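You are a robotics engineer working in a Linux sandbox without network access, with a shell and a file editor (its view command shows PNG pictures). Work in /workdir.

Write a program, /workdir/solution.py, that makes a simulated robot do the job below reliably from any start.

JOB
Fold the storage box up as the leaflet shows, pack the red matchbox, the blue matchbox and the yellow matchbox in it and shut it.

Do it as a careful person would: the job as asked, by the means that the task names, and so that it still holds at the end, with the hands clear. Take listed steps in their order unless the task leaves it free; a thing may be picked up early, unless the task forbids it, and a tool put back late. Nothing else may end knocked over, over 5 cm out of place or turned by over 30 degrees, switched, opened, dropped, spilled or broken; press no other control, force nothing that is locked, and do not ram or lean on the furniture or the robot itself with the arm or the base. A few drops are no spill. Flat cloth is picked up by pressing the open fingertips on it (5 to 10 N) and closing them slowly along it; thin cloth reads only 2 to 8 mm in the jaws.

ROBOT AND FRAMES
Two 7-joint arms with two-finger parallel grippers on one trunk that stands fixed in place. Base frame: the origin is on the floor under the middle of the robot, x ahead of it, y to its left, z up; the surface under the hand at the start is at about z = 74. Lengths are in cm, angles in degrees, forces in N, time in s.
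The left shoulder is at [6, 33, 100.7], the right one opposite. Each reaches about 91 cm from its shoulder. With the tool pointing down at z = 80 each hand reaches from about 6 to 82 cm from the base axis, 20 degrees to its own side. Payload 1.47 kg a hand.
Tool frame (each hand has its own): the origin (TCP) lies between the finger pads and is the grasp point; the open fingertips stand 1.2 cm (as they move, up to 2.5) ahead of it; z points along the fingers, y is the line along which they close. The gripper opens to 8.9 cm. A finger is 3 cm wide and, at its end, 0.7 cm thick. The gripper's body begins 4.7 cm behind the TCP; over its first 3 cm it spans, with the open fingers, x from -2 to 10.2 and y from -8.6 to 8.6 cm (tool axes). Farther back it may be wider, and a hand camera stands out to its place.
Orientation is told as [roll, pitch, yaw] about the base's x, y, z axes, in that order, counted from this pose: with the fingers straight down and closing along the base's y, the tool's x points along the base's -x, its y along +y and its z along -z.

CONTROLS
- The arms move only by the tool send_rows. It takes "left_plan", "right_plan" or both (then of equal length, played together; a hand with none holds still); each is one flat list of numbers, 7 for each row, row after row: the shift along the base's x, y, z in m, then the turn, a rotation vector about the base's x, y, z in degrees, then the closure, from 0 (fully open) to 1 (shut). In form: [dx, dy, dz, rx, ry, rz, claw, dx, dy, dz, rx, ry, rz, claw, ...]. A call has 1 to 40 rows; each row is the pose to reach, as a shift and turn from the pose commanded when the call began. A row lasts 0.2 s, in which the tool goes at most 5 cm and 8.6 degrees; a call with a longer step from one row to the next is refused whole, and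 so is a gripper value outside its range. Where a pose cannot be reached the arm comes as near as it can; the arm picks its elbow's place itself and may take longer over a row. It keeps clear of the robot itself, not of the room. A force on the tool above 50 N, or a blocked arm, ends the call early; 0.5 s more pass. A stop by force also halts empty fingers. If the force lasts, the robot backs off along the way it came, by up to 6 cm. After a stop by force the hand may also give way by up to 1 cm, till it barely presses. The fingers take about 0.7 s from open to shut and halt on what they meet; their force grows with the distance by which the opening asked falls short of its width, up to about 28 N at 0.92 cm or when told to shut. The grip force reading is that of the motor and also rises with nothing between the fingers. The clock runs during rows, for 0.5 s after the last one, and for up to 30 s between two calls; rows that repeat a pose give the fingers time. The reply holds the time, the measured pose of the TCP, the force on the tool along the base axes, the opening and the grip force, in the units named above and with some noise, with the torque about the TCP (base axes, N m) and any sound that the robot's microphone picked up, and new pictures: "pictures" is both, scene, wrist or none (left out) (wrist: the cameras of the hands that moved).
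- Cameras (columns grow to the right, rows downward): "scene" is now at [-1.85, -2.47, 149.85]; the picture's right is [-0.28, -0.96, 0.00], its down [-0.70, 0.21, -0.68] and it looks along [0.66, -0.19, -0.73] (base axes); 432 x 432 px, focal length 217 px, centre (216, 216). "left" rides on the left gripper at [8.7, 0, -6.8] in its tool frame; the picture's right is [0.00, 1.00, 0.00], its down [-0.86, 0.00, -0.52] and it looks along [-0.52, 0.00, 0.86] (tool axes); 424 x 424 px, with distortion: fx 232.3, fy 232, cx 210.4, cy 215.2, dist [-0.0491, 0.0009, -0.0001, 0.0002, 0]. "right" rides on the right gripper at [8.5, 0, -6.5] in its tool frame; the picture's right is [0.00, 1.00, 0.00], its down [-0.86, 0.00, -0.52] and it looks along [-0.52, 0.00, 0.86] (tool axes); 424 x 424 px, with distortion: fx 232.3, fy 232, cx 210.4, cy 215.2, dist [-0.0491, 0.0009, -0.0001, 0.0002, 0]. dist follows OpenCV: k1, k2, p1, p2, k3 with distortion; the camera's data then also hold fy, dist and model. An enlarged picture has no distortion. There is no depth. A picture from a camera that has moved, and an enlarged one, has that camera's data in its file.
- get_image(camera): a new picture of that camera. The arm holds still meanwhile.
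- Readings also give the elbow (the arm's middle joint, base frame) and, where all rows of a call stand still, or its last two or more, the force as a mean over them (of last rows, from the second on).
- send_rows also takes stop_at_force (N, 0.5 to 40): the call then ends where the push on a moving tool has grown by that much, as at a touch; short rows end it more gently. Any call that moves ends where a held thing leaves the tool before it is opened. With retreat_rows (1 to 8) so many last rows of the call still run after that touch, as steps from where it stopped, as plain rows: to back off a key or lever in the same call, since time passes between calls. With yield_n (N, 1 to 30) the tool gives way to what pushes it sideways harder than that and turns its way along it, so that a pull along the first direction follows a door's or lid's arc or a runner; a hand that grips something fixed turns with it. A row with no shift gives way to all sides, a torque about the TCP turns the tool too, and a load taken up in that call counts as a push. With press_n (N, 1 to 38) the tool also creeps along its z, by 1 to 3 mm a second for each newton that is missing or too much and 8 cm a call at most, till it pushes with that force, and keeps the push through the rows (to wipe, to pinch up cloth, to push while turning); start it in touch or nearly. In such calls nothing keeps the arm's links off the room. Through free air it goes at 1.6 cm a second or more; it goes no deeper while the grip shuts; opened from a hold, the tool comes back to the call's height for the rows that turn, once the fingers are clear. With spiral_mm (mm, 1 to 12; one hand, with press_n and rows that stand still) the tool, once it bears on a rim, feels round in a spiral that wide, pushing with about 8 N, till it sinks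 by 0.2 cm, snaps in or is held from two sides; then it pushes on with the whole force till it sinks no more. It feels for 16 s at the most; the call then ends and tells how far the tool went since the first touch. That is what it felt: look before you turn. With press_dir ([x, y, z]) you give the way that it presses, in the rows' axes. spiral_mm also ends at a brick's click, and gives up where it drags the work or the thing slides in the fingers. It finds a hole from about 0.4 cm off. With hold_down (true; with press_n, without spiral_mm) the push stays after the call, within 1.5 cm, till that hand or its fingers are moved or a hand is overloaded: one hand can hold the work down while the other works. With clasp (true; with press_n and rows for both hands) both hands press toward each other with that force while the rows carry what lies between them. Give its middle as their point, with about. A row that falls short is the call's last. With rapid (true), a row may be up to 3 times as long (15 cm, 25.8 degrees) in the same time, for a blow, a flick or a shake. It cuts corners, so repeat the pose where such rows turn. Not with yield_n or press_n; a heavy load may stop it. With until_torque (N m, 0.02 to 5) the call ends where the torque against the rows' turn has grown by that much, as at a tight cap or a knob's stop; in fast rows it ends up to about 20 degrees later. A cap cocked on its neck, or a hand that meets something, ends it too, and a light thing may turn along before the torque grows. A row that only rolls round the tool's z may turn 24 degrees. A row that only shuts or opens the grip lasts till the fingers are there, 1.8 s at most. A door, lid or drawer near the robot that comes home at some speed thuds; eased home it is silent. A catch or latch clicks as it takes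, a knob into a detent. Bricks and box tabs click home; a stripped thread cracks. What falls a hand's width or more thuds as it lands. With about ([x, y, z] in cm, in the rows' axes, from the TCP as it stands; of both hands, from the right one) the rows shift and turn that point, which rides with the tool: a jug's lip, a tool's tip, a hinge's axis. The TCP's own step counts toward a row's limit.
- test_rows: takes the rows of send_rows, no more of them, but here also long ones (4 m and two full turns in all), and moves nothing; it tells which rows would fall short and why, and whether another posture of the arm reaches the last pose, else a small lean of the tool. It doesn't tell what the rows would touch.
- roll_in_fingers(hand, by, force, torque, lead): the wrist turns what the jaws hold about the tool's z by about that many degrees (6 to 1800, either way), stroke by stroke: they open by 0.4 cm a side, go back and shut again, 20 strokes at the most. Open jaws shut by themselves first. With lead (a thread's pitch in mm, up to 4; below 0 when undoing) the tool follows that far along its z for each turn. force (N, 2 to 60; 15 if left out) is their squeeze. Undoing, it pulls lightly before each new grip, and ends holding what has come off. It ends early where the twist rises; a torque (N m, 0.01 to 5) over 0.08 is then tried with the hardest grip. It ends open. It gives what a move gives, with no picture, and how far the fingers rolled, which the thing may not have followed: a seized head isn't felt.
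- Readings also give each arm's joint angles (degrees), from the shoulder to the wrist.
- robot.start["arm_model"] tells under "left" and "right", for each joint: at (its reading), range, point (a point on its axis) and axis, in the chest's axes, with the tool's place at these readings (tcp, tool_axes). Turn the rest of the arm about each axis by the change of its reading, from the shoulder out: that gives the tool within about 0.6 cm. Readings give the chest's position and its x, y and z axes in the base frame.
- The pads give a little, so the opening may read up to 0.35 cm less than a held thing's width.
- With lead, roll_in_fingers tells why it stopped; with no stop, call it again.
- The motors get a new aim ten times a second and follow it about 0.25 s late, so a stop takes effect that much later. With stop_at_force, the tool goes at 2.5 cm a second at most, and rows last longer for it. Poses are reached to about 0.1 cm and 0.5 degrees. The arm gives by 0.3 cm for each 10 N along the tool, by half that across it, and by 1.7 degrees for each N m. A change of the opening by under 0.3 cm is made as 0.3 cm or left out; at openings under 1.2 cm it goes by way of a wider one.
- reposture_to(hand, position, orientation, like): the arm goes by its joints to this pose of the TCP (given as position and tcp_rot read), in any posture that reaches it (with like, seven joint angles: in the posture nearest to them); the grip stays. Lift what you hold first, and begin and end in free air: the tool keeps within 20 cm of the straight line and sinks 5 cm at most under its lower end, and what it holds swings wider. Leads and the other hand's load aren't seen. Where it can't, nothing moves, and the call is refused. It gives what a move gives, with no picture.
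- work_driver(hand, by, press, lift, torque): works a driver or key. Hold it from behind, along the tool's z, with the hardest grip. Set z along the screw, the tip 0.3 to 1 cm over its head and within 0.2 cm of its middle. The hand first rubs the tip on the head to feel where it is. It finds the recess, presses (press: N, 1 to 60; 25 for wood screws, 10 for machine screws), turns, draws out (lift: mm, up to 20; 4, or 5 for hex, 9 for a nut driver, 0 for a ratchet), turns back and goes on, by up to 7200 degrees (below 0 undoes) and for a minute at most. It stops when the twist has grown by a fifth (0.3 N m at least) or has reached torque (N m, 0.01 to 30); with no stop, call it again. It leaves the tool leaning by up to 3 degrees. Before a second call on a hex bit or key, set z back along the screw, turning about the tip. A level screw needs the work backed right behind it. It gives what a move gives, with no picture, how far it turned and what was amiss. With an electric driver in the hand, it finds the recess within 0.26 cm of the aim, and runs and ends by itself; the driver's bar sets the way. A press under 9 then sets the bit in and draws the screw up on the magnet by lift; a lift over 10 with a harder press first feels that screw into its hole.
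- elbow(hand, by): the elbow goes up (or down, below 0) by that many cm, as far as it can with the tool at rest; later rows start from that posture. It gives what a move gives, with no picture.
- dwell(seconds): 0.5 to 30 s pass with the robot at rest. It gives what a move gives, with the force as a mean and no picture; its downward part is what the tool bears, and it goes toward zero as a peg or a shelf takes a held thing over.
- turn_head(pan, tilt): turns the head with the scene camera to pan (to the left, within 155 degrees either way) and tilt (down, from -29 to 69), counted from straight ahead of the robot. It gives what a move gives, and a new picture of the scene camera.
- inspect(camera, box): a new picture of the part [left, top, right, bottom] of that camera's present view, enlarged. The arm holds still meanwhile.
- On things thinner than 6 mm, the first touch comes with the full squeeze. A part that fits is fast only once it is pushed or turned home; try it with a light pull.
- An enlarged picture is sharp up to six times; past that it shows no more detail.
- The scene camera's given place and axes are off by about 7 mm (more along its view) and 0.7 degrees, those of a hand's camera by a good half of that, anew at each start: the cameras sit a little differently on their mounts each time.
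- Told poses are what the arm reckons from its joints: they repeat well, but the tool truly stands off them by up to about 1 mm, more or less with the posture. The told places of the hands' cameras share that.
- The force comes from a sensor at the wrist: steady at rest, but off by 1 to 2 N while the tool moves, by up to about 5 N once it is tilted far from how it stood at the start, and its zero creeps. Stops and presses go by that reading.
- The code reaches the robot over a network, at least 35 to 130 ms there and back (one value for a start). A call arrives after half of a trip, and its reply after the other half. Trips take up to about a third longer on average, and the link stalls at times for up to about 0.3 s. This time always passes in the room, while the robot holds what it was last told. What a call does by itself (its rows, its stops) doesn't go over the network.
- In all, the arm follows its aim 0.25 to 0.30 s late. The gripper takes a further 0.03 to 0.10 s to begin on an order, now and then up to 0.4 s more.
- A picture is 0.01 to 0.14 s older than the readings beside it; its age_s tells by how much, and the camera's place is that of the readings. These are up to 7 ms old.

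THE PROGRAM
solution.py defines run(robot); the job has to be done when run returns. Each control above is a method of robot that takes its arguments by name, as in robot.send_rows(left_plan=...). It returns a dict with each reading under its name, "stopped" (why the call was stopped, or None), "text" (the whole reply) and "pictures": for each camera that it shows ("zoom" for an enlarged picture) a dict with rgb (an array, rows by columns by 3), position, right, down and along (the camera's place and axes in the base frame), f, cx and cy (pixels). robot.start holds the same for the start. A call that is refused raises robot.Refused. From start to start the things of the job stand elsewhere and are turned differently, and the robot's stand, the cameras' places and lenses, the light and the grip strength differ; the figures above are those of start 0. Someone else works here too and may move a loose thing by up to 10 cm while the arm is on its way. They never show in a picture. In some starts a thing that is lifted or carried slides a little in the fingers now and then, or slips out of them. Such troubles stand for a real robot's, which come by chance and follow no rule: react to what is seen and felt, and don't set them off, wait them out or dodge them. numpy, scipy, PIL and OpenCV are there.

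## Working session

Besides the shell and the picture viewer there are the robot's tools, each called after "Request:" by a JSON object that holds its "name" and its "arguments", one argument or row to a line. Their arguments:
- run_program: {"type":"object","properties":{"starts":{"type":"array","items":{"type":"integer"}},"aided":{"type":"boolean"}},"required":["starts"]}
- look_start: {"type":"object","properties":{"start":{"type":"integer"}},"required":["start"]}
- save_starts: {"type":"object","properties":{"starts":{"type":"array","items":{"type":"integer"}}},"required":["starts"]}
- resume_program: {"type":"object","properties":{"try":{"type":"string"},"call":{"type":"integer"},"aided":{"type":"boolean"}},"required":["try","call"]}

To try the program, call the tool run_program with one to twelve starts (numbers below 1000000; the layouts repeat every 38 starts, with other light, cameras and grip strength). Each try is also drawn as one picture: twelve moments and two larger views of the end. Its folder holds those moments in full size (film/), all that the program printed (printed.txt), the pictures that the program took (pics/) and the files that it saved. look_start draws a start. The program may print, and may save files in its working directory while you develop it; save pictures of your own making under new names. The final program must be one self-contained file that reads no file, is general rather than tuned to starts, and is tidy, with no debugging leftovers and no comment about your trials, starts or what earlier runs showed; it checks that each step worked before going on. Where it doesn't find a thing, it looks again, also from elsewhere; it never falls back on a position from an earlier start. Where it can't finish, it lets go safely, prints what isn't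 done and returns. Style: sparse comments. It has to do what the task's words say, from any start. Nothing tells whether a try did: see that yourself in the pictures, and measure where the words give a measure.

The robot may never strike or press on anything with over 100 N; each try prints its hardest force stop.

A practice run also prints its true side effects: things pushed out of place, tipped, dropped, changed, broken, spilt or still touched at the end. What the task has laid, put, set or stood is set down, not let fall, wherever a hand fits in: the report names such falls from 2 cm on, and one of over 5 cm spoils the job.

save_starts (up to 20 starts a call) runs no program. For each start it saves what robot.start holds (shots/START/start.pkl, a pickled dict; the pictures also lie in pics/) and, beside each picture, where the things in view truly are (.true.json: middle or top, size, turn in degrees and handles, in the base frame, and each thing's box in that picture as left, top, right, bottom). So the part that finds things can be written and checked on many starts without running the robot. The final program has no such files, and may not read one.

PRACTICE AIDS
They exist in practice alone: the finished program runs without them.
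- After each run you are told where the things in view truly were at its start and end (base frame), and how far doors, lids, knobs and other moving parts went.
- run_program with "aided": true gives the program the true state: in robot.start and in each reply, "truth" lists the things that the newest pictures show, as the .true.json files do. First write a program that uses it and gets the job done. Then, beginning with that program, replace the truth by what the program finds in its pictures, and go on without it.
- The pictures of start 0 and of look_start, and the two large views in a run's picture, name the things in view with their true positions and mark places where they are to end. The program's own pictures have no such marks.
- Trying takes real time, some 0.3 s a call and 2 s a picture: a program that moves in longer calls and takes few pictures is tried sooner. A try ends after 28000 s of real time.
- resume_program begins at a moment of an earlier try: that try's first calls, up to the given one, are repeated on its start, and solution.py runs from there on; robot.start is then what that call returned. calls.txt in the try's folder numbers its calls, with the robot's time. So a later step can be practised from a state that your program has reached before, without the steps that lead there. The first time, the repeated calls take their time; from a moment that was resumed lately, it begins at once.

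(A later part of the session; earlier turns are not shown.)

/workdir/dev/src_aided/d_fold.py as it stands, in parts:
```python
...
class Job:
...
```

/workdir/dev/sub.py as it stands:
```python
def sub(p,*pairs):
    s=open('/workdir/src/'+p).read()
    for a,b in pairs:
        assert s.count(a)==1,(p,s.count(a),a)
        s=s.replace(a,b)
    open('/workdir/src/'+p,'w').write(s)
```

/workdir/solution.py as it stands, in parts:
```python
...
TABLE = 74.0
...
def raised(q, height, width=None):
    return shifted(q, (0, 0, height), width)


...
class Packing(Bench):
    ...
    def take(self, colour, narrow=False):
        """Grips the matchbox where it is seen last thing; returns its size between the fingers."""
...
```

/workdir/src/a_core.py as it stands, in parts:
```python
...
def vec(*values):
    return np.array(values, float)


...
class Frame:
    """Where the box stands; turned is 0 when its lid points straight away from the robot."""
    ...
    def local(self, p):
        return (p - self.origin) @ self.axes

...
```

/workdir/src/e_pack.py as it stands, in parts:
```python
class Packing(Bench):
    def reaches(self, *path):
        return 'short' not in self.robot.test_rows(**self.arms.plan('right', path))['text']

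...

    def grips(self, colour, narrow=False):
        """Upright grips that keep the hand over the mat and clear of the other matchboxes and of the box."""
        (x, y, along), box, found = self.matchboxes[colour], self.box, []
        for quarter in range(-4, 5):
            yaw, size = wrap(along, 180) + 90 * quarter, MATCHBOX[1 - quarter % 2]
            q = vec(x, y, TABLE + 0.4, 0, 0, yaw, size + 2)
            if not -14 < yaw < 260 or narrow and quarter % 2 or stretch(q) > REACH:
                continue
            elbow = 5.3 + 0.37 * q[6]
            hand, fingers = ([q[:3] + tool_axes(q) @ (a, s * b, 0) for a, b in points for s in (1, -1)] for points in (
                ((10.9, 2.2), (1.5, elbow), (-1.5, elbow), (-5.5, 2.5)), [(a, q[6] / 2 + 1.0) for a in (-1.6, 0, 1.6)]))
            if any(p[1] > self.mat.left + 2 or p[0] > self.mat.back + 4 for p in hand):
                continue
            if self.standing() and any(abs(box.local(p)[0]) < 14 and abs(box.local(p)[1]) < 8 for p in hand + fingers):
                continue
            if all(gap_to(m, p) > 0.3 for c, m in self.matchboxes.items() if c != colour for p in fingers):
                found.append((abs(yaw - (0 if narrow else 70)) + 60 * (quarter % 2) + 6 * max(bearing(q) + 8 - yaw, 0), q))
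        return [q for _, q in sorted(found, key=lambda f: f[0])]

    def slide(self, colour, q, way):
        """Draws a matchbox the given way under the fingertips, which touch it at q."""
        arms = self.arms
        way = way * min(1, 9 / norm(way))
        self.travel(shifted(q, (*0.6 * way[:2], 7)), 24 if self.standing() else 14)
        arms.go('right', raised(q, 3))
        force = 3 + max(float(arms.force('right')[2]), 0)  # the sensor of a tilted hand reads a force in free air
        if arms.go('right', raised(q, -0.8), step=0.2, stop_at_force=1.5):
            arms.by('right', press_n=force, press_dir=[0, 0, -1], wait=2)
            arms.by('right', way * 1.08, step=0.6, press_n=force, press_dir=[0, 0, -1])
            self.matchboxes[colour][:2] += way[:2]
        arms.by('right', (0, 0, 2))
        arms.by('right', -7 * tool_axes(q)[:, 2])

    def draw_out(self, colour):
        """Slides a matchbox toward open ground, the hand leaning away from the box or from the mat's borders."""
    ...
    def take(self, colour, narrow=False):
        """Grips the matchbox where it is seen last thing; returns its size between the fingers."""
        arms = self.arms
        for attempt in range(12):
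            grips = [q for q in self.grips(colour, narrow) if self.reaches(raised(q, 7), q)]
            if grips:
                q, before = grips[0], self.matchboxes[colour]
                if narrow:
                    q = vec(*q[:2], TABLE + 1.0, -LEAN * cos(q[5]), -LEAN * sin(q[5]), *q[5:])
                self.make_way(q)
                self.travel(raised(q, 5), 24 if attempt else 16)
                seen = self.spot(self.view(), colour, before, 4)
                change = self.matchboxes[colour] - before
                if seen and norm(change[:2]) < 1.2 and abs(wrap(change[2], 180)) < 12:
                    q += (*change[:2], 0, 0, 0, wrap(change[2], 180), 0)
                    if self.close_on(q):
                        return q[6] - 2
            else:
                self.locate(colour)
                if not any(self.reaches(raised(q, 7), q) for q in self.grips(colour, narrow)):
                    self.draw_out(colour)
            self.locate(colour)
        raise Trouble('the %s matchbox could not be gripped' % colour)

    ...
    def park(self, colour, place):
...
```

```bash
cd /workdir; ls runs/095_start124 runs/095_start124/pics | head -200; sed -n '380,700p' runs/095_start124/calls.txt | cut -c1-150
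```

```text
runs/095_start124:
calls.txt
film
film.png
pics
printed.txt
solution.py

runs/095_start124/pics:
000_left.json
000_left.png
000_right.json
000_right.png
000_scene.json
000_scene.png
004_right.json
004_right.png
008_right.json
008_right.png
010_right.json
010_right.png
013_right.json
013_right.png
017_right.json
017_right.png
030_right.json
030_right.png
035_right.json
035_right.png
048_right.json
048_right.png
052_right.json
052_right.png
065_right.json
065_right.png
067_right.json
067_right.png
079_right.json
079_right.png
082_right.json
082_right.png
094_right.json
094_right.png
096_right.json
096_right.png
108_right.json
108_right.png
112_right.json
112_right.png
124_right.json
124_right.png
126_right.json
126_right.png
140_right.json
140_right.png
150_right.json
150_right.png
179_right.json
179_right.png
197_right.json
197_right.png
242_right.json
242_right.png
269_right.json
269_right.png
299_right.json
299_right.png
323_right.json
323_right.png
345_right.json
345_right.png
366_right.json
366_right.png
392_right.json
392_right.png
435_right.json
435_right.png
470_right.json
470_right.png
477_right.json
477_right.png
486_right.json
486_right.png
489_right.json
489_right.png
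492_right.json
492_right.png
499_right.json
499_right.png
509_right.json
509_right.png
512_right.json
512_right.png
517_right.json
517_right.png
526_right.json
526_right.png
528_right.json
528_right.png
538_right.json
538_right.png
540_right.json
540_right.png
549_right.json
549_right.png
551_right.json
551_right.png
561_right.json
561_right.png
563_right.json
563_right.png
572_right.json
572_right.png
574_right.json
574_right.png
583_right.json
583_right.png
585_right.json
585_right.png
595_right.json
595_right.png
597_right.json
597_right.png
606_right.json
606_right.png
608_right.json
608_right.png
617_right.json
617_right.png
619_right.json
619_right.png
629_right.json
629_right.png
631_right.json
631_right.png
640_right.json
640_right.png
642_right.json
642_right.png
651_right.json
651_right.png
655_right.json
655_right.png
665_right.json
665_right.png
674_right.json
674_right.png
676_right.json
676_right.png
685_right.json
685_right.png
687_right.json
687_right.png
697_right.json
697_right.png
699_right.json
699_right.png
708_right.json
708_right.png
710_right.json
710_right.png
719_right.json
719_right.png
721_right.json
721_right.png
731_right.json
731_right.png
733_right.json
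733_right.png
742_right.json
742_right.png
744_right.json
744_right.png
753_right.json
753_right.png
755_right.json
755_right.png
765_right.json
765_right.png
767_right.json
767_right.png
776_right.json
776_right.png
778_right.json
778_right.png
787_right.json
787_right.png
789_right.json
789_right.png
798_right.json
798_right.png
380 765.1 s send_rows
381 766.6 s send_rows
382 769.5 s send_rows
383 769.6 s get_image
384 772.2 s send_rows
385 773.1 s send_rows
386 775.2 s send_rows
387 781.2 s reposture_to
388 782.5 s send_rows
389 784.5 s send_rows
390 787.2 s send_rows
391 789.0 s send_rows
392 789.9 s send_rows
393 791.2 s send_rows
394 793.6 s send_rows
395 795.7 s send_rows
396 799.6 s send_rows
397 801.9 s send_rows
398 803.3 s send_rows
399 805.0 s send_rows
400 805.9 s send_rows
401 807.1 s send_rows
402 809.0 s send_rows
403 810.4 s send_rows
404 815.7 s send_rows
405 817.4 s send_rows
406 818.4 s send_rows
407 819.7 s send_rows
408 822.4 s send_rows
409 823.3 s send_rows
410 824.1 s send_rows
411 825.6 s send_rows
412 826.8 s send_rows
413 828.6 s send_rows
414 830.0 s send_rows
415 832.3 s send_rows
416 832.5 s get_image
417 835.0 s send_rows
418 835.9 s send_rows
419 837.1 s send_rows
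420 837.2 s test_rows
421 837.4 s test_rows
422 839.9 s send_rows
423 840.0 s get_image
424 841.2 s send_rows
425 842.9 s send_rows
426 844.7 s send_rows
427 845.8 s send_rows
428 847.8 s send_rows
429 849.1 s send_rows
430 850.1 s send_rows
431 852.2 s send_rows
432 852.3 s get_image
433 853.4 s send_rows
434 855.4 s send_rows
435 855.5 s get_image
436 858.1 s send_rows
437 861.1 s send_rows
438 861.3 s get_image
439 862.9 s send_rows
440 863.7 s send_rows
441 863.8 s test_rows
442 864.0 s test_rows
443 866.8 s send_rows
444 867.0 s get_image
445 867.9 s send_rows
446 869.6 s send_rows
447 871.4 s send_rows
448 872.3 s send_rows
449 873.4 s send_rows
450 874.9 s send_rows
451 876.2 s send_rows
452 877.2 s send_rows
453 879.9 s send_rows
454 880.0 s get_image
455 881.0 s send_rows
456 883.6 s send_rows
457 883.8 s get_image
458 886.2 s send_rows
459 887.2 s send_rows
460 888.5 s send_rows
461 890.5 s send_rows
462 890.7 s get_image
463 893.2 s send_rows
464 894.3 s send_rows
465 898.6 s send_rows
466 899.8 s send_rows
467 903.9 s send_rows
468 904.8 s send_rows
469 905.8 s send_rows
470 908.3 s send_rows
471 908.4 s get_image
472 909.6 s send_rows
473 909.8 s get_image
474 912.4 s send_rows
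475 913.4 s send_rows
476 917.5 s send_rows
477 918.8 s send_rows
478 922.9 s send_rows
479 923.7 s send_rows
480 924.8 s send_rows
481 927.3 s send_rows
482 927.5 s get_image
483 929.0 s send_rows
484 929.2 s get_image
485 931.8 s send_rows
486 932.8 s send_rows
487 936.9 s send_rows
488 938.2 s send_rows
489 942.2 s send_rows
490 943.1 s send_rows
491 944.2 s send_rows
492 946.6 s send_rows
493 946.8 s get_image
494 948.4 s send_rows
495 948.5 s get_image
496 951.1 s send_rows
497 952.2 s send_rows
498 956.3 s send_rows
499 957.6 s send_rows
500 961.6 s send_rows
501 962.5 s send_rows
502 963.6 s send_rows
503 966.1 s send_rows
504 966.2 s get_image
505 967.8 s send_rows
506 967.9 s get_image
507 970.5 s send_rows
508 971.6 s send_rows
509 975.7 s send_rows
510 976.9 s send_rows
511 981.0 s send_rows
512 981.9 s send_rows
513 983.0 s send_rows
514 985.4 s send_rows
515 985.5 s get_image
516 987.1 s send_rows
517 987.3 s get_image
518 989.9 s send_rows
519 991.0 s send_rows
520 995.1 s send_rows
521 996.3 s send_rows
522 1000.4 s send_rows
523 1001.3 s send_rows
524 1002.4 s send_rows
525 1004.8 s send_rows
526 1005.0 s get_image
527 1006.7 s send_rows
528 1006.8 s get_image
529 1009.4 s send_rows
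530 1010.5 s send_rows
531 1014.6 s send_rows
532 1015.8 s send_rows
533 1019.9 s send_rows
534 1020.8 s send_rows
535 1022.0 s send_rows
536 1024.7 s send_rows
537 1024.8 s get_image
538 1026.4 s send_rows
539 1026.5 s get_image
540 1029.1 s send_rows
541 1030.2 s send_rows
542 1034.3 s send_rows
543 1035.6 s send_rows
544 1039.7 s send_rows
545 1040.5 s send_rows
546 1041.6 s send_rows
547 1044.1 s send_rows
548 1044.2 s get_image
549 1045.8 s send_rows
550 1045.9 s get_image
551 1048.5 s send_rows
552 1049.6 s send_rows
553 1053.8 s send_rows
554 1055.0 s send_rows
555 1059.1 s send_rows
556 1060.1 s send_rows
557 1061.2 s send_rows
558 1063.6 s send_rows
559 1063.8 s get_image
560 1065.4 s send_rows
561 1065.5 s get_image
562 1068.1 s send_rows
563 1069.2 s send_rows
564 1073.4 s send_rows
565 1074.6 s send_rows
566 1078.7 s send_rows
567 1079.6 s send_rows
568 1080.8 s send_rows
569 1083.5 s send_rows
570 1083.6 s get_image
571 1085.2 s send_rows
572 1085.3 s get_image
573 1087.9 s send_rows
574 1089.0 s send_rows
575 1093.2 s send_rows
576 1094.5 s send_rows
577 1098.5 s send_rows
578 1099.4 s send_rows
579 1100.5 s send_rows
580 1102.9 s send_rows
581 1103.1 s get_image
582 1104.8 s send_rows
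583 1104.9 s get_image
584 1107.5 s send_rows
585 1108.7 s send_rows
586 1112.7 s send_rows
587 1114.0 s send_rows
588 1118.1 s send_rows
589 1118.9 s send_rows
590 1120.0 s send_rows
591 1122.5 s send_rows
592 1122.6 s get_image
593 1123.6 s send_rows
594 1126.3 s send_rows
595 1126.4 s get_image
596 1129.7 s send_rows
597 1131.8 s send_rows
598 1135.1 s reposture_to
599 1136.5 s send_rows
600 1137.4 s send_rows
601 1138.7 s send_rows
602 1142.0 s reposture_to
603 1143.2 s send_rows
604 1145.5 s send_rows
605 1145.6 s get_image
606 1148.2 s send_rows
607 1149.3 s send_rows
608 1153.6 s send_rows
609 1154.8 s send_rows
610 1158.9 s send_rows
611 1159.9 s send_rows
612 1161.2 s send_rows
613 1163.6 s send_rows
614 1163.7 s get_image
615 1165.3 s send_rows
616 1165.5 s get_image
617 1168.0 s send_rows
618 1169.1 s send_rows
619 1173.2 s send_rows
620 1174.5 s send_rows
621 1178.5 s send_rows
622 1179.4 s send_rows
623 1180.6 s send_rows
624 1183.1 s send_rows
625 1183.2 s get_image
626 1184.8 s send_rows
627 1184.9 s get_image
628 1187.5 s send_rows
629 1188.6 s send_rows
630 1192.6 s send_rows
631 1193.9 s send_rows
632 1197.9 s send_rows
633 1199.0 s send_rows
634 1200.0 s send_rows
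635 1202.5 s send_rows
636 1202.6 s get_image
637 1204.2 s send_rows
638 1204.4 s get_image
639 1207.0 s send_rows
640 1208.0 s send_rows
641 1212.1 s send_rows
642 1213.3 s send_rows
643 1217.4 s send_rows
644 1218.3 s send_rows
645 1219.3 s send_rows
646 1221.8 s send_rows
647 1221.9 s get_image
648 1223.5 s send_rows
649 1223.6 s get_image
650 1226.2 s send_rows
651 1227.3 s send_rows
652 1231.5 s send_rows
653 1232.7 s send_rows
654 1236.8 s send_rows
655 1237.7 s send_rows
656 1238.8 s send_rows
657 1241.2 s send_rows
658 1241.4 s get_image
659 1243.0 s send_rows
660 1243.1 s get_image
661 1245.7 s send_rows
662 1246.8 s send_rows
663 1250.9 s send_rows
664 1252.1 s send_rows
665 1256.2 s send_rows
666 1257.0 s send_rows
667 1258.1 s send_rows
668 1260.6 s send_rows
669 1260.7 s get_image
670 1262.3 s send_rows
671 1262.4 s get_image
672 1265.2 s send_rows
673 1266.2 s send_rows
674 1270.3 s send_rows
675 1271.6 s send_rows
676 1275.6 s send_rows
677 1276.5 s send_rows
678 1277.6 s send_rows
679 1280.2 s send_rows
680 1280.3 s get_image
681 1281.9 s send_rows
682 1282.0 s get_image
683 1284.6 s send_rows
684 1285.7 s send_rows
685 1289.8 s send_rows
686 1291.0 s send_rows
687 1295.1 s send_rows
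688 1296.0 s send_rows
689 1297.0 s send_rows
690 1299.5 s send_rows
691 1299.6 s get_image
692 1301.2 s send_rows
693 1301.4 s get_image
694 1304.0 s send_rows
695 1305.1 s send_rows
696 1309.3 s send_rows
697 1310.5 s send_rows
698 1314.6 s send_rows
699 1315.5 s send_rows
700 1316.7 s send_rows
```

```bash
cd /workdir; P=runs/095_start124/pics; python mont.py tmp/f124.png 4 400 $P/{470,477,486,489,492,499,509,512,517,526,528,538}_right.png; ls runs/095_start124/film; cat mont.py
```

```text
00_0s.png
01_45s.png
02_83s.png
03_141s.png
04_218s.png
05_303s.png
06_481s.png
07_628s.png
08_781s.png
09_962s.png
10_1126s.png
11_1379s.png
import sys
from PIL import Image, ImageDraw
def mont(files, out, cols=3, size=None):
    ims=[Image.open(f).convert('RGB') for f in files]
    if size: ims=[i.resize((size,int(size*i.height/i.width)),Image.LANCZOS) for i in ims]
    w=max(i.width for i in ims); h=max(i.height for i in ims)
    rows=(len(ims)+cols-1)//cols
    M=Image.new('RGB',(w*cols,h*rows))
    for k,i in enumerate(ims):
        d=ImageDraw.Draw(i); d.text((3,3),'/'.join(files[k].split('/')[-3:])[-34:],fill=(255,255,0))
        M.paste(i,((k%cols)*w,(k//cols)*h))
    M.save(out)
if __name__=='__main__':
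    mont(sys.argv[4:], sys.argv[1], int(sys.argv[2]), int(sys.argv[3]) or None)
```

View /workdir/tmp/f124.png

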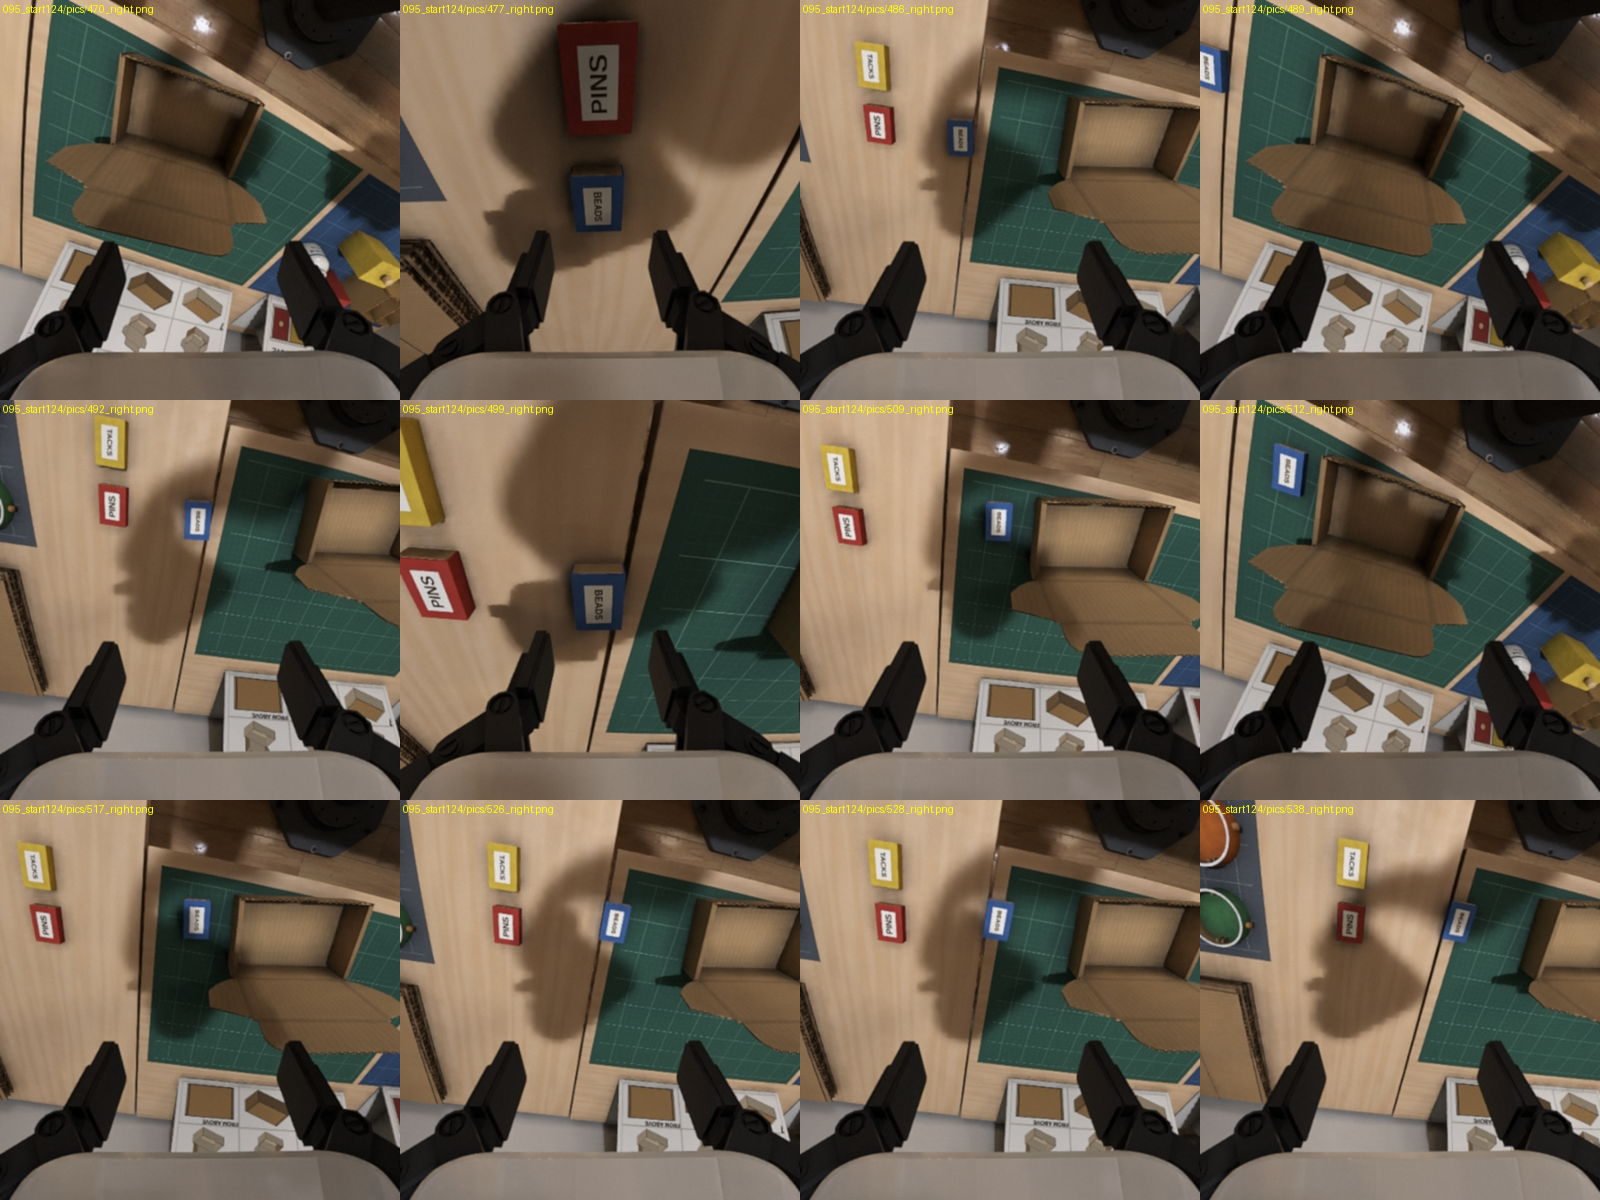

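View /workdir/runs/095_start124/film.png

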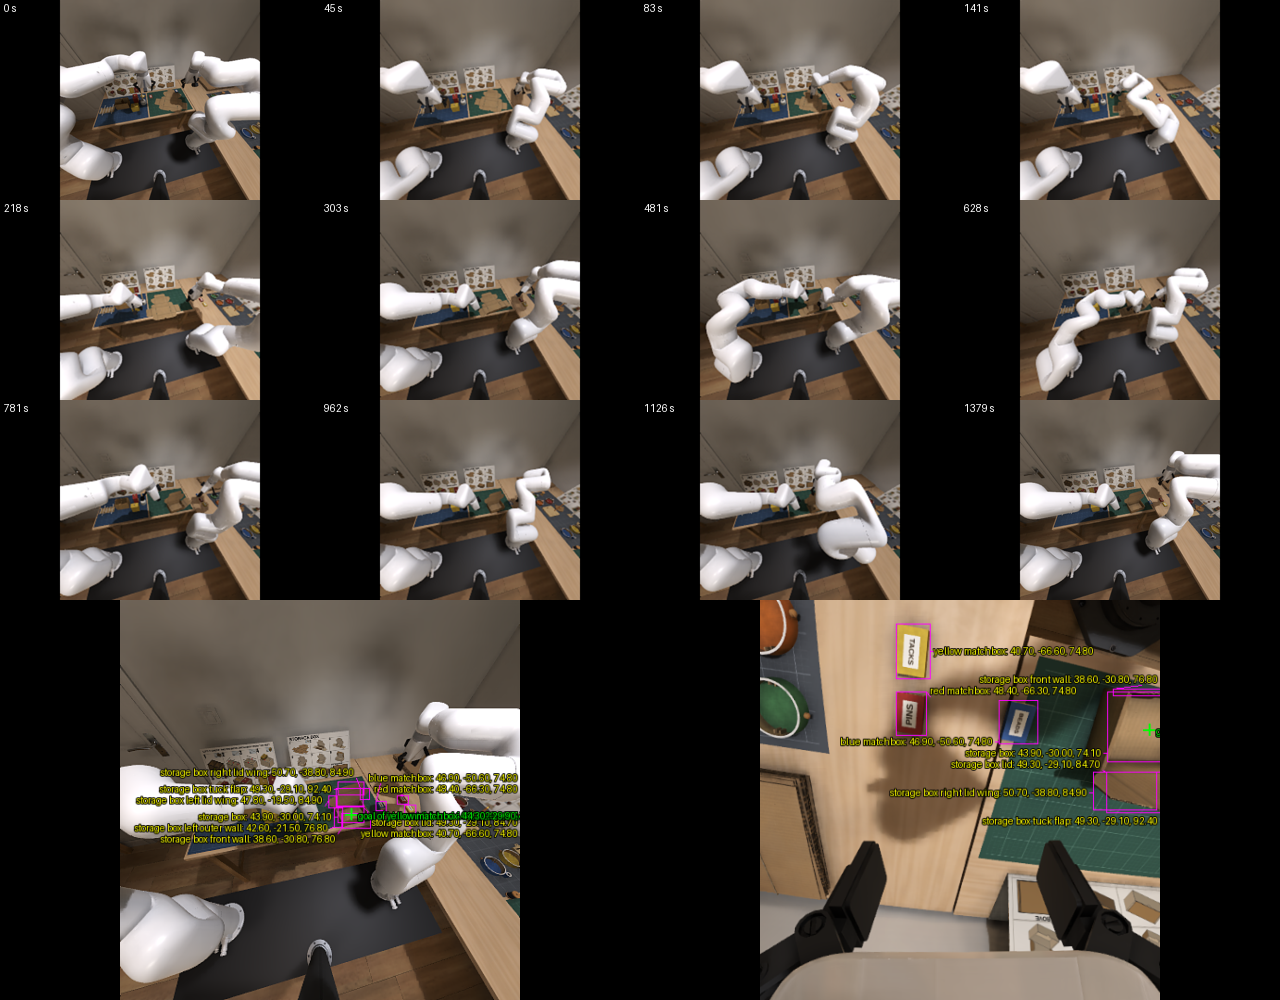

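```bash
cd /workdir; cat src/c_moves.py | sed -n '1,400p'
```

```text
# ---------------------------------------------------------------- poses at the box

GRIP, LEAN = 3.8, 7
STOWED = vec(32, 20, 106, 0, 0, 0, 0)


def outward(s):
    """The yaw that turns the hand's camera to side s."""
    return 180 - 90 * s


def resting(box, s, yaw):
    return box.pose((s * 22, -5, 17), (s * 20, 0), yaw - box.turned)


def slanted(box, s, p, lean=45):
    return box.pose((s * p[0], p[1], p[2]), (s * lean, 0))


def front_grip(box, s, width=0, lean=0, tipped=0, out=0):
    """The pinch on the front wall, with the box tipped onto its edge on side s."""
    x, z = 8.57 - GRIP, 2.0 * cos(out)
    p = (s * (8.57 - x * cos(tipped) + z * sin(tipped)), -HALF - 2 * sin(out) - width / 12,
         (x + 0.35) * sin(tipped) + z * cos(tipped))
    return box.pose(p, (s * (lean + tipped), -out), outward(s), width)


def lid_grip(box, s, width=0, back=0, y=HALF):
    return box.pose((s * (8.0 + back * sin(27)), y, 12.4 + back * cos(27)), (s * 27, 0), outward(s), width)


def side_jaws(box, s, x, z, lean, width, back=8):
    """Jaws across the wall on side s, with the inner finger's tip at x, z."""
    axes = box.axes @ turn(0, s * lean, 0) @ turn(back, 0, 0) @ turn(0, 0, 90) @ DOWN
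    tip = box.at(s * (x + width / 2 * cos(lean)), -0.4, z - width / 2 * sin(lean))
    return pose_of(tip, axes, box.turned, width)


def under_side(box, s, angle, radius, width=0):
    return side_jaws(box, s, 8.9 + radius * cos(angle), radius * sin(angle), 45, width)


def rolling(box, s, angle):
    """The inner finger rolls the inner wall over by the angle while the outer one backs the outer wall."""
    radius = 2.75 - 0.4 * min(angle / 100, 1)
    hinge, radius = (8.57, radius) if angle <= 90 else (8.1, radius - 0.47)
    off = 0.1 + 0.59 * sin(max(45 - angle, 0))
    x, z = hinge - radius * sin(angle) + off * cos(angle), 5.65 + radius * cos(angle) + off * sin(angle)
    lean = min(45, (180 - angle) / 2)
    return side_jaws(box, s, x, z, lean, 4.1 if angle < 90 else (8.72 - x) / cos(lean))


def closing(box, s, angle, z, lean):
    x = 8.1 - (0.1 + (5.45 - z) * sin(180 - angle)) / cos(180 - angle)
    return side_jaws(box, s, x, z + 0.2, lean, (8.62 - x) / cos(lean))


def behind_flap(box, s, hinge, angle, radius, z, end=1, lean=45):
    """A finger behind a flap on an upright crease at the back (end 1) or front (end -1), folded by the angle."""
    y = 5.45 - radius * sin(angle) + 1.55 * np.clip((90 - angle) / 25, -1, 1)
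    return slanted(box, s, (hinge + radius * cos(angle), end * y, z), lean)


def corner_at(box, y, z, edge):
    return slanted(box, 1, (3, y - edge * 1.55, z + 0.38), 40)


def on_lid(box, angle, radius, off=0.1):
    return corner_at(box, HALF - radius * sin(angle) + off * cos(angle), 5.45 + radius * cos(angle) + off * sin(angle), -1)


def on_tuck(box, angle, bend, radius, off=0.1, edge=1):
    total = angle + bend
    return corner_at(box, HALF - 10.4 * sin(angle) - radius * sin(total) + off * cos(total),
                     5.45 + 10.4 * cos(angle) + radius * cos(total) + off * sin(total), edge)


def touching(q):
    """The pose that has the lowest part of the shut fingertips where q has their middle."""
    axes = tool_axes(q)[:, :2]
    return shifted(q, axes @ (np.tanh(15 * axes[2]) * (1.55, 0.6)))


def gap_to(matchbox, point):
    return max(abs((point[:2] - matchbox[:2]) @ turn(0, 0, matchbox[2])[:2, :2]) - MATCHBOX[:2] / 2)
```

```bash
cd /workdir; grep -n "parked" src/*.py | grep -v "^src/t"; cat > tmp/g124.py <<'E'
import sys; sys.path.insert(0,'/workdir')
import numpy as np, types, solution as S
j=S.Job.__new__(S.Job)
j.box=S.Frame(43.9,-30.0,9); j.angles={'back':90}
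j.mat=types.SimpleNamespace(left=-4.5,back=66,edge=36)
for x,y,a in [(46.9,-50.6,0),(46.9,-50.6,-6),(46.5,-48.5,0),(46,-47,0),(45.5,-45.8,0),(49,-49,0),(56.8,-66.6,0)]:
    j.matchboxes={'blue':S.vec(x,y,a),'red':S.vec(48.4,-66.3,0),'yellow':S.vec(40.7,-66.6,0)}
    print((x,y,a),np.round(j.box.local(S.vec(x,y,74))[:2],1),'narrow',[round(q[5]) for q in j.grips('blue',True)],'any',[round(q[5]) for q in j.grips('blue')])
E
python tmp/g124.py; grep -n "class Bench" -A150 src/d_fold.py src/b2_see.py src/c_moves.py src/a_core.py | grep -n "def \|self\.[a-z_]* *=" | head -40
```

```text
src/d_fold.py:12:        self.parked, self.packed = [], []
src/e_pack.py:198:            colours = sorted(set(COLOURS) - set(self.parked), key=lambda c: self.matchboxes[c][1])
src/e_pack.py:203:                    self.park(colour, (x + 12 - 8 * len(self.parked), y - 37))
src/e_pack.py:204:                    self.parked.append(colour)
(46.9, -50.6, 0) [20.8 -0.3] narrow [] any [90]
(46.9, -50.6, -6) [20.8 -0.3] narrow [] any [84]
(46.5, -48.5, 0) [18.7 -0.3] narrow [] any []
(46, -47, 0) [17.1 -0.6] narrow [] any []
(45.5, -45.8, 0) [15.9 -0.9] narrow [] any []
(49, -49, 0) [19.6  2.1] narrow [] any []
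(56.8, -66.6, 0) [38.2  7. ] narrow [0, 180] any [0, 90, 180]
4:src/d_fold.py-7-    def __init__(self, robot):
5:src/d_fold.py-8-        self.robot, self.arms = robot, Arms(robot)
6:src/d_fold.py-9-        self.mount, self.gains = np.zeros(6), 1
7:src/d_fold.py-10-        self.box = self.mat = None
8:src/d_fold.py-11-        self.angles, self.matchboxes = {}, {}
9:src/d_fold.py-12-        self.parked, self.packed = [], []
11:src/d_fold.py-14-    def view(self):
14:src/d_fold.py-17-    def travel(self, goal, height=18):
23:src/d_fold.py-26-    def make_way(self, point):
29:src/d_fold.py-32-    def peer(self, point, height=26, yaw=None):
43:src/d_fold.py-46-    def survey(self):
54:src/d_fold.py-57-            self.gains = card_gains(views, box)
56:src/d_fold.py-59-            self.box, _, self.mount = fit(views, box, {}, (), (10, 7, 4, 2.5, 2), np.zeros(6))
61:src/d_fold.py-64-        mat = self.mat = find_mat(views, self.box)
68:src/d_fold.py-71-    def spot(self, view, colour, near, half):
76:src/d_fold.py-79-    def locate(self, colour):
84:src/d_fold.py-87-    def rest(self, s, yaw=None):
95:src/d_fold.py-98-    def measure(self, expected=None):
103:src/d_fold.py-106-                self.box, self.angles = found
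107:src/d_fold.py-110-    def look(self, expected=None):
117:src/d_fold.py-120-    def pinch(self, s, lean=0):
128:src/d_fold.py-131-    def guide(self, s, *path, **options):
133:src/d_fold.py-136-    def let_go(self, s):
137:src/d_fold.py-140-    def hold_lid(self, s, at=HALF):
147:src/d_fold.py-150-    def free_lid(self, s):
151:src/d_fold.py-154-    def lean_out(self, s):
```

```bash
cd /workdir/dev; cp -r ../src ../dev/src_095; cat > ed.py <<'E'
from sub import sub
sub('d_fold.py', ("self.parked, self.packed = [], []", "self.parked, self.packed = {}, []"))
sub('e_pack.py',
("""    def grips(self, colour, narrow=False):
""", """    def near_box(self, point):
        x, y, _ = self.box.local(point)
        return abs(y) < 8 and abs(x) < (14 if y > 3 else 11)  # the lid's wings stand out farther than the walls

    def grips(self, colour, narrow=False):
"""),
("""any(abs(box.local(p)[0]) < 14 and abs(box.local(p)[1]) < 8 for p in hand + fingers)""", """any(map(self.near_box, hand + fingers))"""),
("""(x, y, along), box, found = self.matchboxes[colour], self.box, []""", """(x, y, along), found = self.matchboxes[colour], []"""),
("""    def slide(self, colour, q, way):
""", """    def reachable(self, colour, narrow=False):
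        return [q for q in self.grips(colour, narrow) if self.reaches(raised(q, 7), q)]

    def slide(self, colour, q, way):
"""),
("""            grips = [q for q in self.grips(colour, narrow) if self.reaches(raised(q, 7), q)]
""", """            grips = self.reachable(colour, narrow)
"""),
("""                if not any(self.reaches(raised(q, 7), q) for q in self.grips(colour, narrow)):
                    self.draw_out(colour)
""", """                if not self.reachable(colour, narrow):
                    on_right = self.box.local(vec(*self.matchboxes[colour][:2], TABLE))[0] > 0
                    if narrow and attempt > 1 and on_right and self.reachable(colour):
                        self.park(colour, self.parked[colour])
                    else:
                        self.draw_out(colour)
"""),
("""                    self.park(colour, (x + 12 - 8 * len(self.parked), y - 37))
                    self.parked.append(colour)
""", """                    place = x + 12 - 8 * len(self.parked), y - 37
                    self.park(colour, place)
                    self.parked[colour] = place
"""))
E
python ed.py; cd ..; cat src/[a-e]*_*.py > solution.py; python -m py_compile solution.py; python -m pyflakes solution.py 2>/dev/null; diff dev/final_095.py solution.py; python tmp/g124.py; sed -n 68,86p src/d_fold.py
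```

```text
674c674
<         self.parked, self.packed = [], []
---
>         self.parked, self.packed = {}, []
1067a1068,1071
>     def near_box(self, point):
>         x, y, _ = self.box.local(point)
>         return abs(y) < 8 and abs(x) < (14 if y > 3 else 11)  # the lid's wings stand out farther than the walls
> 
1070c1074
<         (x, y, along), box, found = self.matchboxes[colour], self.box, []
---
>         (x, y, along), found = self.matchboxes[colour], []
1081c1085
<             if self.standing() and any(abs(box.local(p)[0]) < 14 and abs(box.local(p)[1]) < 8 for p in hand + fingers):
---
>             if self.standing() and any(map(self.near_box, hand + fingers)):
1086a1091,1093
>     def reachable(self, colour, narrow=False):
>         return [q for q in self.grips(colour, narrow) if self.reaches(raised(q, 7), q)]
> 
1127c1134
<             grips = [q for q in self.grips(colour, narrow) if self.reaches(raised(q, 7), q)]
---
>             grips = self.reachable(colour, narrow)
1142,1143c1149,1154
<                 if not any(self.reaches(raised(q, 7), q) for q in self.grips(colour, narrow)):
<                     self.draw_out(colour)
---
>                 if not self.reachable(colour, narrow):
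>                     on_right = self.box.local(vec(*self.matchboxes[colour][:2], TABLE))[0] > 0
>                     if narrow and attempt > 1 and on_right and self.reachable(colour):
>                         self.park(colour, self.parked[colour])
>                     else:
>                         self.draw_out(colour)
1261,1262c1272,1274
<                     self.park(colour, (x + 12 - 8 * len(self.parked), y - 37))
<                     self.parked.append(colour)
---
>                     place = x + 12 - 8 * len(self.parked), y - 37
>                     self.park(colour, place)
>                     self.parked[colour] = place
(46.9, -50.6, 0) [20.8 -0.3] narrow [0, 180] any [0, 90, 180]
(46.9, -50.6, -6) [20.8 -0.3] narrow [-6, 174] any [84, -6, 174]
(46.5, -48.5, 0) [18.7 -0.3] narrow [0, 180] any [0, 180]
(46, -47, 0) [17.1 -0.6] narrow [] any [90]
(45.5, -45.8, 0) [15.9 -0.9] narrow [] any []
(49, -49, 0) [19.6  2.1] narrow [] any [90]
(56.8, -66.6, 0) [38.2  7. ] narrow [0, 180] any [0, 90, 180]
            if self.matchboxes[colour] is None:
                self.locate(colour)

    def spot(self, view, colour, near, half):
        for labelled in (True, False):
            seen = find_matchbox(view, self.mat, colour, near, half, labelled)
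            if seen is not None:
                self.matchboxes[colour] = seen
                return True
        return False

    def locate(self, colour):
        mat, known = self.mat, self.matchboxes[colour]
        places = [(mat.edge + x, y) for y in (mat.left - 3, mat.left - 24, mat.right + 5, mat.right - 14) for x in (34, 12)]
        if known is not None:
            places = [known[:2]] + sorted(places, key=lambda place: norm(place - known[:2]))
        if not any(self.spot(self.peer(place), colour, place, 18) for place in places):
            raise Trouble('the %s matchbox was not found' % colour)
```

```bash
cd /workdir; cp solution.py dev/final_096.py; python - <<'E'
import solution as S, numpy as np, types
# the regrip branch, with stand-ins for the arm
j=S.Job.__new__(S.Job); j.box=S.Frame(43.9,-30.0,9); j.angles={'back':90}
j.mat=types.SimpleNamespace(left=-4.5,back=66,edge=36)
j.matchboxes={'blue':S.vec(46,-47,0),'red':S.vec(48.4,-66.3,0),'yellow':S.vec(40.7,-66.6,0)}
j.parked={'blue':(55.9,-67)}; log=[]
j.reaches=lambda *p: True; j.locate=lambda c: None; j.draw_out=lambda c: log.append('slide')
j.make_way=lambda q: None; j.travel=lambda *a: None; j.view=lambda: None; j.spot=lambda *a: True
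class A:
    pose={}
    def by(s,*a,**k): pass
j.arms=A()
def close(q): log.append(('grip',round(q[5]),q[6]-2)); j.arms.pose['right']=q; return True
j.close_on=close; j.carry=lambda *a: True
def down(g,*a): log.append(('down',g.round(1).tolist())); j.matchboxes['blue']=S.vec(*g[:2],0)
j.set_down=down
print(j.take('blue',True), log)
E
```

```text
3.8 ['slide', 'slide', ('grip', 90, np.float64(5.4)), ('down', [55.9, -67.0, 74.4, 0.0, 0.0, 90.0, 7.4]), ('grip', 0, np.float64(3.8))]
```

Request:
{"name": "run_program", "arguments": {
  "starts": [124,134,135,136,137,138,162,177,181,190,218,224]
}}

```text
start 124: the program ran to its end; ended at 1177 s after 596 calls; force stops 0; side effects: none; picture: runs/096_start124/film.png
truly, at the start (base frame, cm): storage box middle [50.8, -26.6, 74.1], turned -113.0 degrees; red matchbox middle [67.0, -3.8, 74.8], turned -176.0 degrees; storage box inside top [51.2, -26.8, 74.2], turned -113.0 degrees; blue matchbox middle [70.0, -40.6, 75.0], turned 6.0 degrees; yellow matchbox middle [70.1, 6.7, 74.8], turned 55.0 degrees; short paste brush middle [59.4, 6.5, 83.6], turned -90.0 degrees; storage box right wall top middle [45.2, -39.7, 74.1], turned to -0.0 degrees (shut 90.0, open 0.0); storage box right outer wall middle [46.3, -37.0, 74.1], turned to 0.0 degrees (shut 90.0, open 0.0); storage box right inner wall middle [44.0, -42.3, 74.1], turned to -0.0 degrees (shut 90.0, open 0.0); storage box right back ear middle [53.8, -39.5, 74.1], turned to 0.0 degrees (shut 90.0, open 0.0); storage box right front ear middle [39.4, -33.3, 74.1], turned to -0.0 degrees (shut 90.0, open 0.0); yellow little drawer middle [51.0, 15.5, 79.2], turned 0.0 degrees; storage box back wall middle [58.2, -29.8, 74.1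], turned to -0.0 degrees (shut 90.0, open 0.0); glue pot middle [58.5, 6.5, 77.3], turned -90.0 degrees; storage box right lid wing middle [61.8, -42.0, 74.1], turned to 0.0 degrees (shut 90.0, open 0.0); storage box front wall middle [43.5, -23.4, 74.1], turned to 0.0 degrees (shut 90.0, open 0.0)
truly, at the end (base frame, cm): storage box middle [43.4, -30.7, 74.1], turned -80.0 degrees; red matchbox middle [44.2, -35.5, 75.0], turned -169.0 degrees; storage box inside top [43.8, -30.6, 74.2], turned -80.0 degrees; blue matchbox middle [42.2, -25.6, 75.0], turned 8.0 degrees; yellow matchbox middle [43.2, -30.6, 75.0], turned 10.0 degrees; storage box right wall top middle [44.9, -38.9, 79.5], turned to 88.5 degrees (shut 90.0, open 0.0); storage box left wall top middle [41.9, -22.4, 79.5], turned to 88.2 degrees (shut 90.0, open 0.0); storage box right front ear middle [41.9, -39.4, 76.7], turned to 89.5 degrees (shut 90.0, open 0.0); storage box left front ear middle [38.9, -23.0, 76.7], turned to 89.5 degrees (shut 90.0, open 0.0); storage box right outer wall middle [44.9, -39.1, 76.8], turned to 89.5 degrees (shut 90.0, open 0.0); storage box left outer wall middle [41.9, -22.2, 76.8], turned to 89.5 degrees (shut 90.0, open 0.0); storage box right lid wing middle [44.7, -38.3, 77.3], turned to 90.9 degrees (shut 90.0, open 0.0); storage box left lid wing middle [42.0, -23.0, 77.3], turned to 89.4 degrees (shut 90.0, open 0.0); storage box left inner wall middle [42.0, -22.7, 76.9], turned to 91.0 degrees (shut 90.0, open 0.0); storage box right back ear middle [47.8, -38.3, 76.6], turned to 89.5 degrees (shut 90.0, open 0.0); storage box left back ear middle [44.9, -21.9, 76.6], turned to 89.5 degrees (shut 90.0, open 0.0)
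truly, parts that move: storage box right wall top turns from 90 (shut) to 0 (open) degrees: -0 at the start, -0 to 103.5 on the way, 88.5 at the end; storage box right outer wall turns from 90 (shut) to 0 (open) degrees: 0 at the start, 0 to 90.4 on the way, 89.5 at the end; storage box right inner wall turns from 90 (shut) to 0 (open) degrees: -0 at the start, -0 to 108.6 on the way, 90.7 at the end; storage box right back ear turns from 90 (shut) to 0 (open) degrees: 0 at the start, -3.8 to 157.3 on the way, 89.5 at the end; storage box right front ear turns from 90 (shut) to 0 (open) degrees: -0 at the start, -5 to 161.7 on the way, 89.5 at the end; storage box back wall turns from 90 (shut) to 0 (open) degrees: -0 at the start, -0.1 to 90.8 on the way, 90.8 at the end; storage box right lid wing turns from 90 (shut) to 0 (open) degrees: 0 at the start, -9.8 to 153.6 on the way, 90.9 at the end; storage box front wall turns from 90 (shut) to 0 (open) degrees: 0 at the start, 0 to 140.2 on the way, 89.7 at the end
The box is folded, packed and shut.

start 134: the program ran to its end; ended at 1021 s after 551 calls; force stops 0; side effects: none; picture: runs/096_start134/film.png
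truly, at the start (base frame, cm): storage box middle [46.6, -27.0, 74.1], turned -97.0 degrees; red matchbox middle [61.5, -6.6, 74.8], turned -134.0 degrees; storage box inside top [47.0, -27.0, 74.2], turned -97.0 degrees; blue matchbox middle [70.8, -43.2, 74.8], turned 66.0 degrees; yellow matchbox middle [79.9, -3.2, 74.8], turned 2.0 degrees; short paste brush middle [59.4, 1.5, 83.6], turned -90.0 degrees; yellow little drawer middle [51.0, 10.5, 79.2], turned 0.0 degrees; storage box right inner wall middle [44.5, -44.0, 74.1], turned to 0.0 degrees (shut 90.0, open 0.0); storage box right wall top middle [44.9, -41.1, 74.1], turned to 0.0 degrees (shut 90.0, open 0.0); storage box right outer wall middle [45.2, -38.2, 74.1], turned to -0.0 degrees (shut 90.0, open 0.0); glue pot middle [58.5, 1.5, 77.3], turned -90.0 degrees; storage box left inner wall middle [48.6, -10.0, 74.1], turned to 0.0 degrees (shut 90.0, open 0.0); storage box right front ear middle [37.5, -36.6, 74.1], turned to -0.0 degrees (shut 90.0, open 0.0); storage box right back ear middle [53.1, -38.5, 74.1], turned to 0.0 degrees (shut 90.0, open 0.0); storage box left wall top middle [48.3, -12.9, 74.1], turned to 0.0 degrees (shut 90.0, open 0.0); storage box left outer wall middle [47.9, -15.8, 74.1], turned to -0.0 degrees (shut 90.0, open 0.0)
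truly, at the end (base frame, cm): storage box middle [44.7, -29.9, 74.1], turned -78.0 degrees; red matchbox middle [45.7, -34.9, 75.0], turned -166.0 degrees; storage box inside top [45.1, -29.8, 74.2], turned -78.0 degrees; blue matchbox middle [43.5, -25.1, 75.0], turned 11.0 degrees; yellow matchbox middle [44.7, -30.0, 75.0], turned 12.0 degrees; storage box right wall top middle [46.5, -38.1, 79.5], turned to 89.1 degrees (shut 90.0, open 0.0); storage box left wall top middle [42.9, -21.7, 79.5], turned to 89.5 degrees (shut 90.0, open 0.0); storage box left front ear middle [40.0, -22.4, 76.7], turned to 89.5 degrees (shut 90.0, open 0.0); storage box right outer wall middle [46.6, -38.3, 76.8], turned to 89.5 degrees (shut 90.0, open 0.0); storage box left outer wall middle [42.9, -21.5, 76.8], turned to 89.5 degrees (shut 90.0, open 0.0); storage box right lid wing middle [46.3, -37.5, 77.3], turned to 89.2 degrees (shut 90.0, open 0.0); storage box left lid wing middle [43.1, -22.4, 77.3], turned to 92.4 degrees (shut 90.0, open 0.0); storage box left inner wall middle [43.0, -22.0, 76.9], turned to 89.8 degrees (shut 90.0, open 0.0); storage box right back ear middle [49.4, -37.4, 76.6], turned to 89.5 degrees (shut 90.0, open 0.0); storage box left back ear middle [45.9, -21.1, 76.6], turned to 89.5 degrees (shut 90.0, open 0.0); storage box lid middle [44.8, -29.9, 79.3], turned to 91.5 degrees (shut 90.0, open 0.0)
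truly, parts that move: storage box right inner wall turns from 90 (shut) to 0 (open) degrees: 0 at the start, 0 to 105.4 on the way, 90.2 at the end; storage box right wall top turns from 90 (shut) to 0 (open) degrees: 0 at the start, 0 to 103.6 on the way, 89.1 at the end; storage box right outer wall turns from 90 (shut) to 0 (open) degrees: -0 at the start, -0 to 90.5 on the way, 89.5 at the end; storage box left inner wall turns from 90 (shut) to 0 (open) degrees: 0 at the start, 0 to 93.9 on the way, 89.8 at the end; storage box right front ear turns from 90 (shut) to 0 (open) degrees: -0 at the start, -7.2 to 164.7 on the way, 89.5 at the end; storage box right back ear turns from 90 (shut) to 0 (open) degrees: 0 at the start, -4.1 to 159.9 on the way, 89.5 at the end; storage box left wall top turns from 90 (shut) to 0 (open) degrees: 0 at the start, -0.2 to 102.5 on the way, 89.5 at the end; storage box left outer wall turns from 90 (shut) to 0 (open) degrees: -0 at the start, -0 to 90.5 on the way, 89.5 at the end
The box is folded, packed and shut.

start 135: the program ran to its end; ended at 1095 s after 568 calls; force stops 0; side effects: none; picture: runs/096_start135/film.png
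truly, at the start (base frame, cm): storage box middle [57.0, -25.5, 74.1], turned -95.0 degrees; red matchbox middle [64.9, -10.8, 75.0], turned 79.0 degrees; storage box inside top [57.4, -25.6, 74.2], turned -95.0 degrees; blue matchbox middle [69.6, -52.3, 74.8], turned -5.0 degrees; yellow matchbox middle [82.0, -6.0, 74.8], turned 153.0 degrees; short paste brush middle [64.4, 1.5, 83.6], turned -90.0 degrees; yellow little drawer middle [56.0, 10.5, 79.2], turned 0.0 degrees; glue pot middle [63.5, 1.5, 77.3], turned -90.0 degrees; storage box left inner wall middle [58.5, -8.5, 74.1], turned to -0.0 degrees (shut 90.0, open 0.0); storage box left front ear middle [50.1, -14.2, 74.1], turned to -0.0 degrees (shut 90.0, open 0.0); storage box right front ear middle [48.3, -35.5, 74.1], turned to -0.0 degrees (shut 90.0, open 0.0); storage box left wall top middle [58.2, -11.4, 74.1], turned to -0.0 degrees (shut 90.0, open 0.0); storage box front wall middle [49.0, -24.8, 74.1], turned to -0.0 degrees (shut 90.0, open 0.0); red little drawer middle [69.5, 10.0, 79.2], turned -86.0 degrees; storage box left outer wall middle [58.0, -14.3, 74.1], turned to -0.0 degrees (shut 90.0, open 0.0); storage box right outer wall middle [56.1, -36.8, 74.1], turned to -0.0 degrees (shut 90.0, open 0.0)
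truly, at the end (base frame, cm): storage box middle [48.9, -28.2, 74.1], turned -81.0 degrees; red matchbox middle [49.7, -32.7, 75.0], turned 9.0 degrees; storage box inside top [49.3, -28.2, 74.2], turned -81.0 degrees; yellow matchbox middle [48.7, -28.1, 75.0], turned -174.0 degrees; storage box right wall top middle [50.2, -36.5, 79.5], turned to 89.1 degrees (shut 90.0, open 0.0); storage box left wall top middle [47.6, -20.0, 79.5], turned to 87.6 degrees (shut 90.0, open 0.0); storage box right front ear middle [47.2, -37.0, 76.7], turned to 89.5 degrees (shut 90.0, open 0.0); storage box right outer wall middle [50.2, -36.8, 76.8], turned to 89.5 degrees (shut 90.0, open 0.0); storage box left front ear middle [44.6, -20.4, 76.7], turned to 89.5 degrees (shut 90.0, open 0.0); storage box right lid wing middle [50.0, -35.9, 77.3], turned to 90.6 degrees (shut 90.0, open 0.0); storage box right inner wall middle [50.1, -36.2, 76.9], turned to 90.1 degrees (shut 90.0, open 0.0); storage box left outer wall middle [47.6, -19.7, 76.8], turned to 89.5 degrees (shut 90.0, open 0.0); storage box left lid wing middle [47.7, -20.6, 77.3], turned to 90.5 degrees (shut 90.0, open 0.0); storage box left inner wall middle [47.7, -20.3, 76.9], turned to 91.7 degrees (shut 90.0, open 0.0); storage box right back ear middle [53.1, -36.1, 76.6], turned to 89.5 degrees (shut 90.0, open 0.0); storage box left back ear middle [50.6, -19.5, 76.6], turned to 89.5 degrees (shut 90.0, open 0.0)
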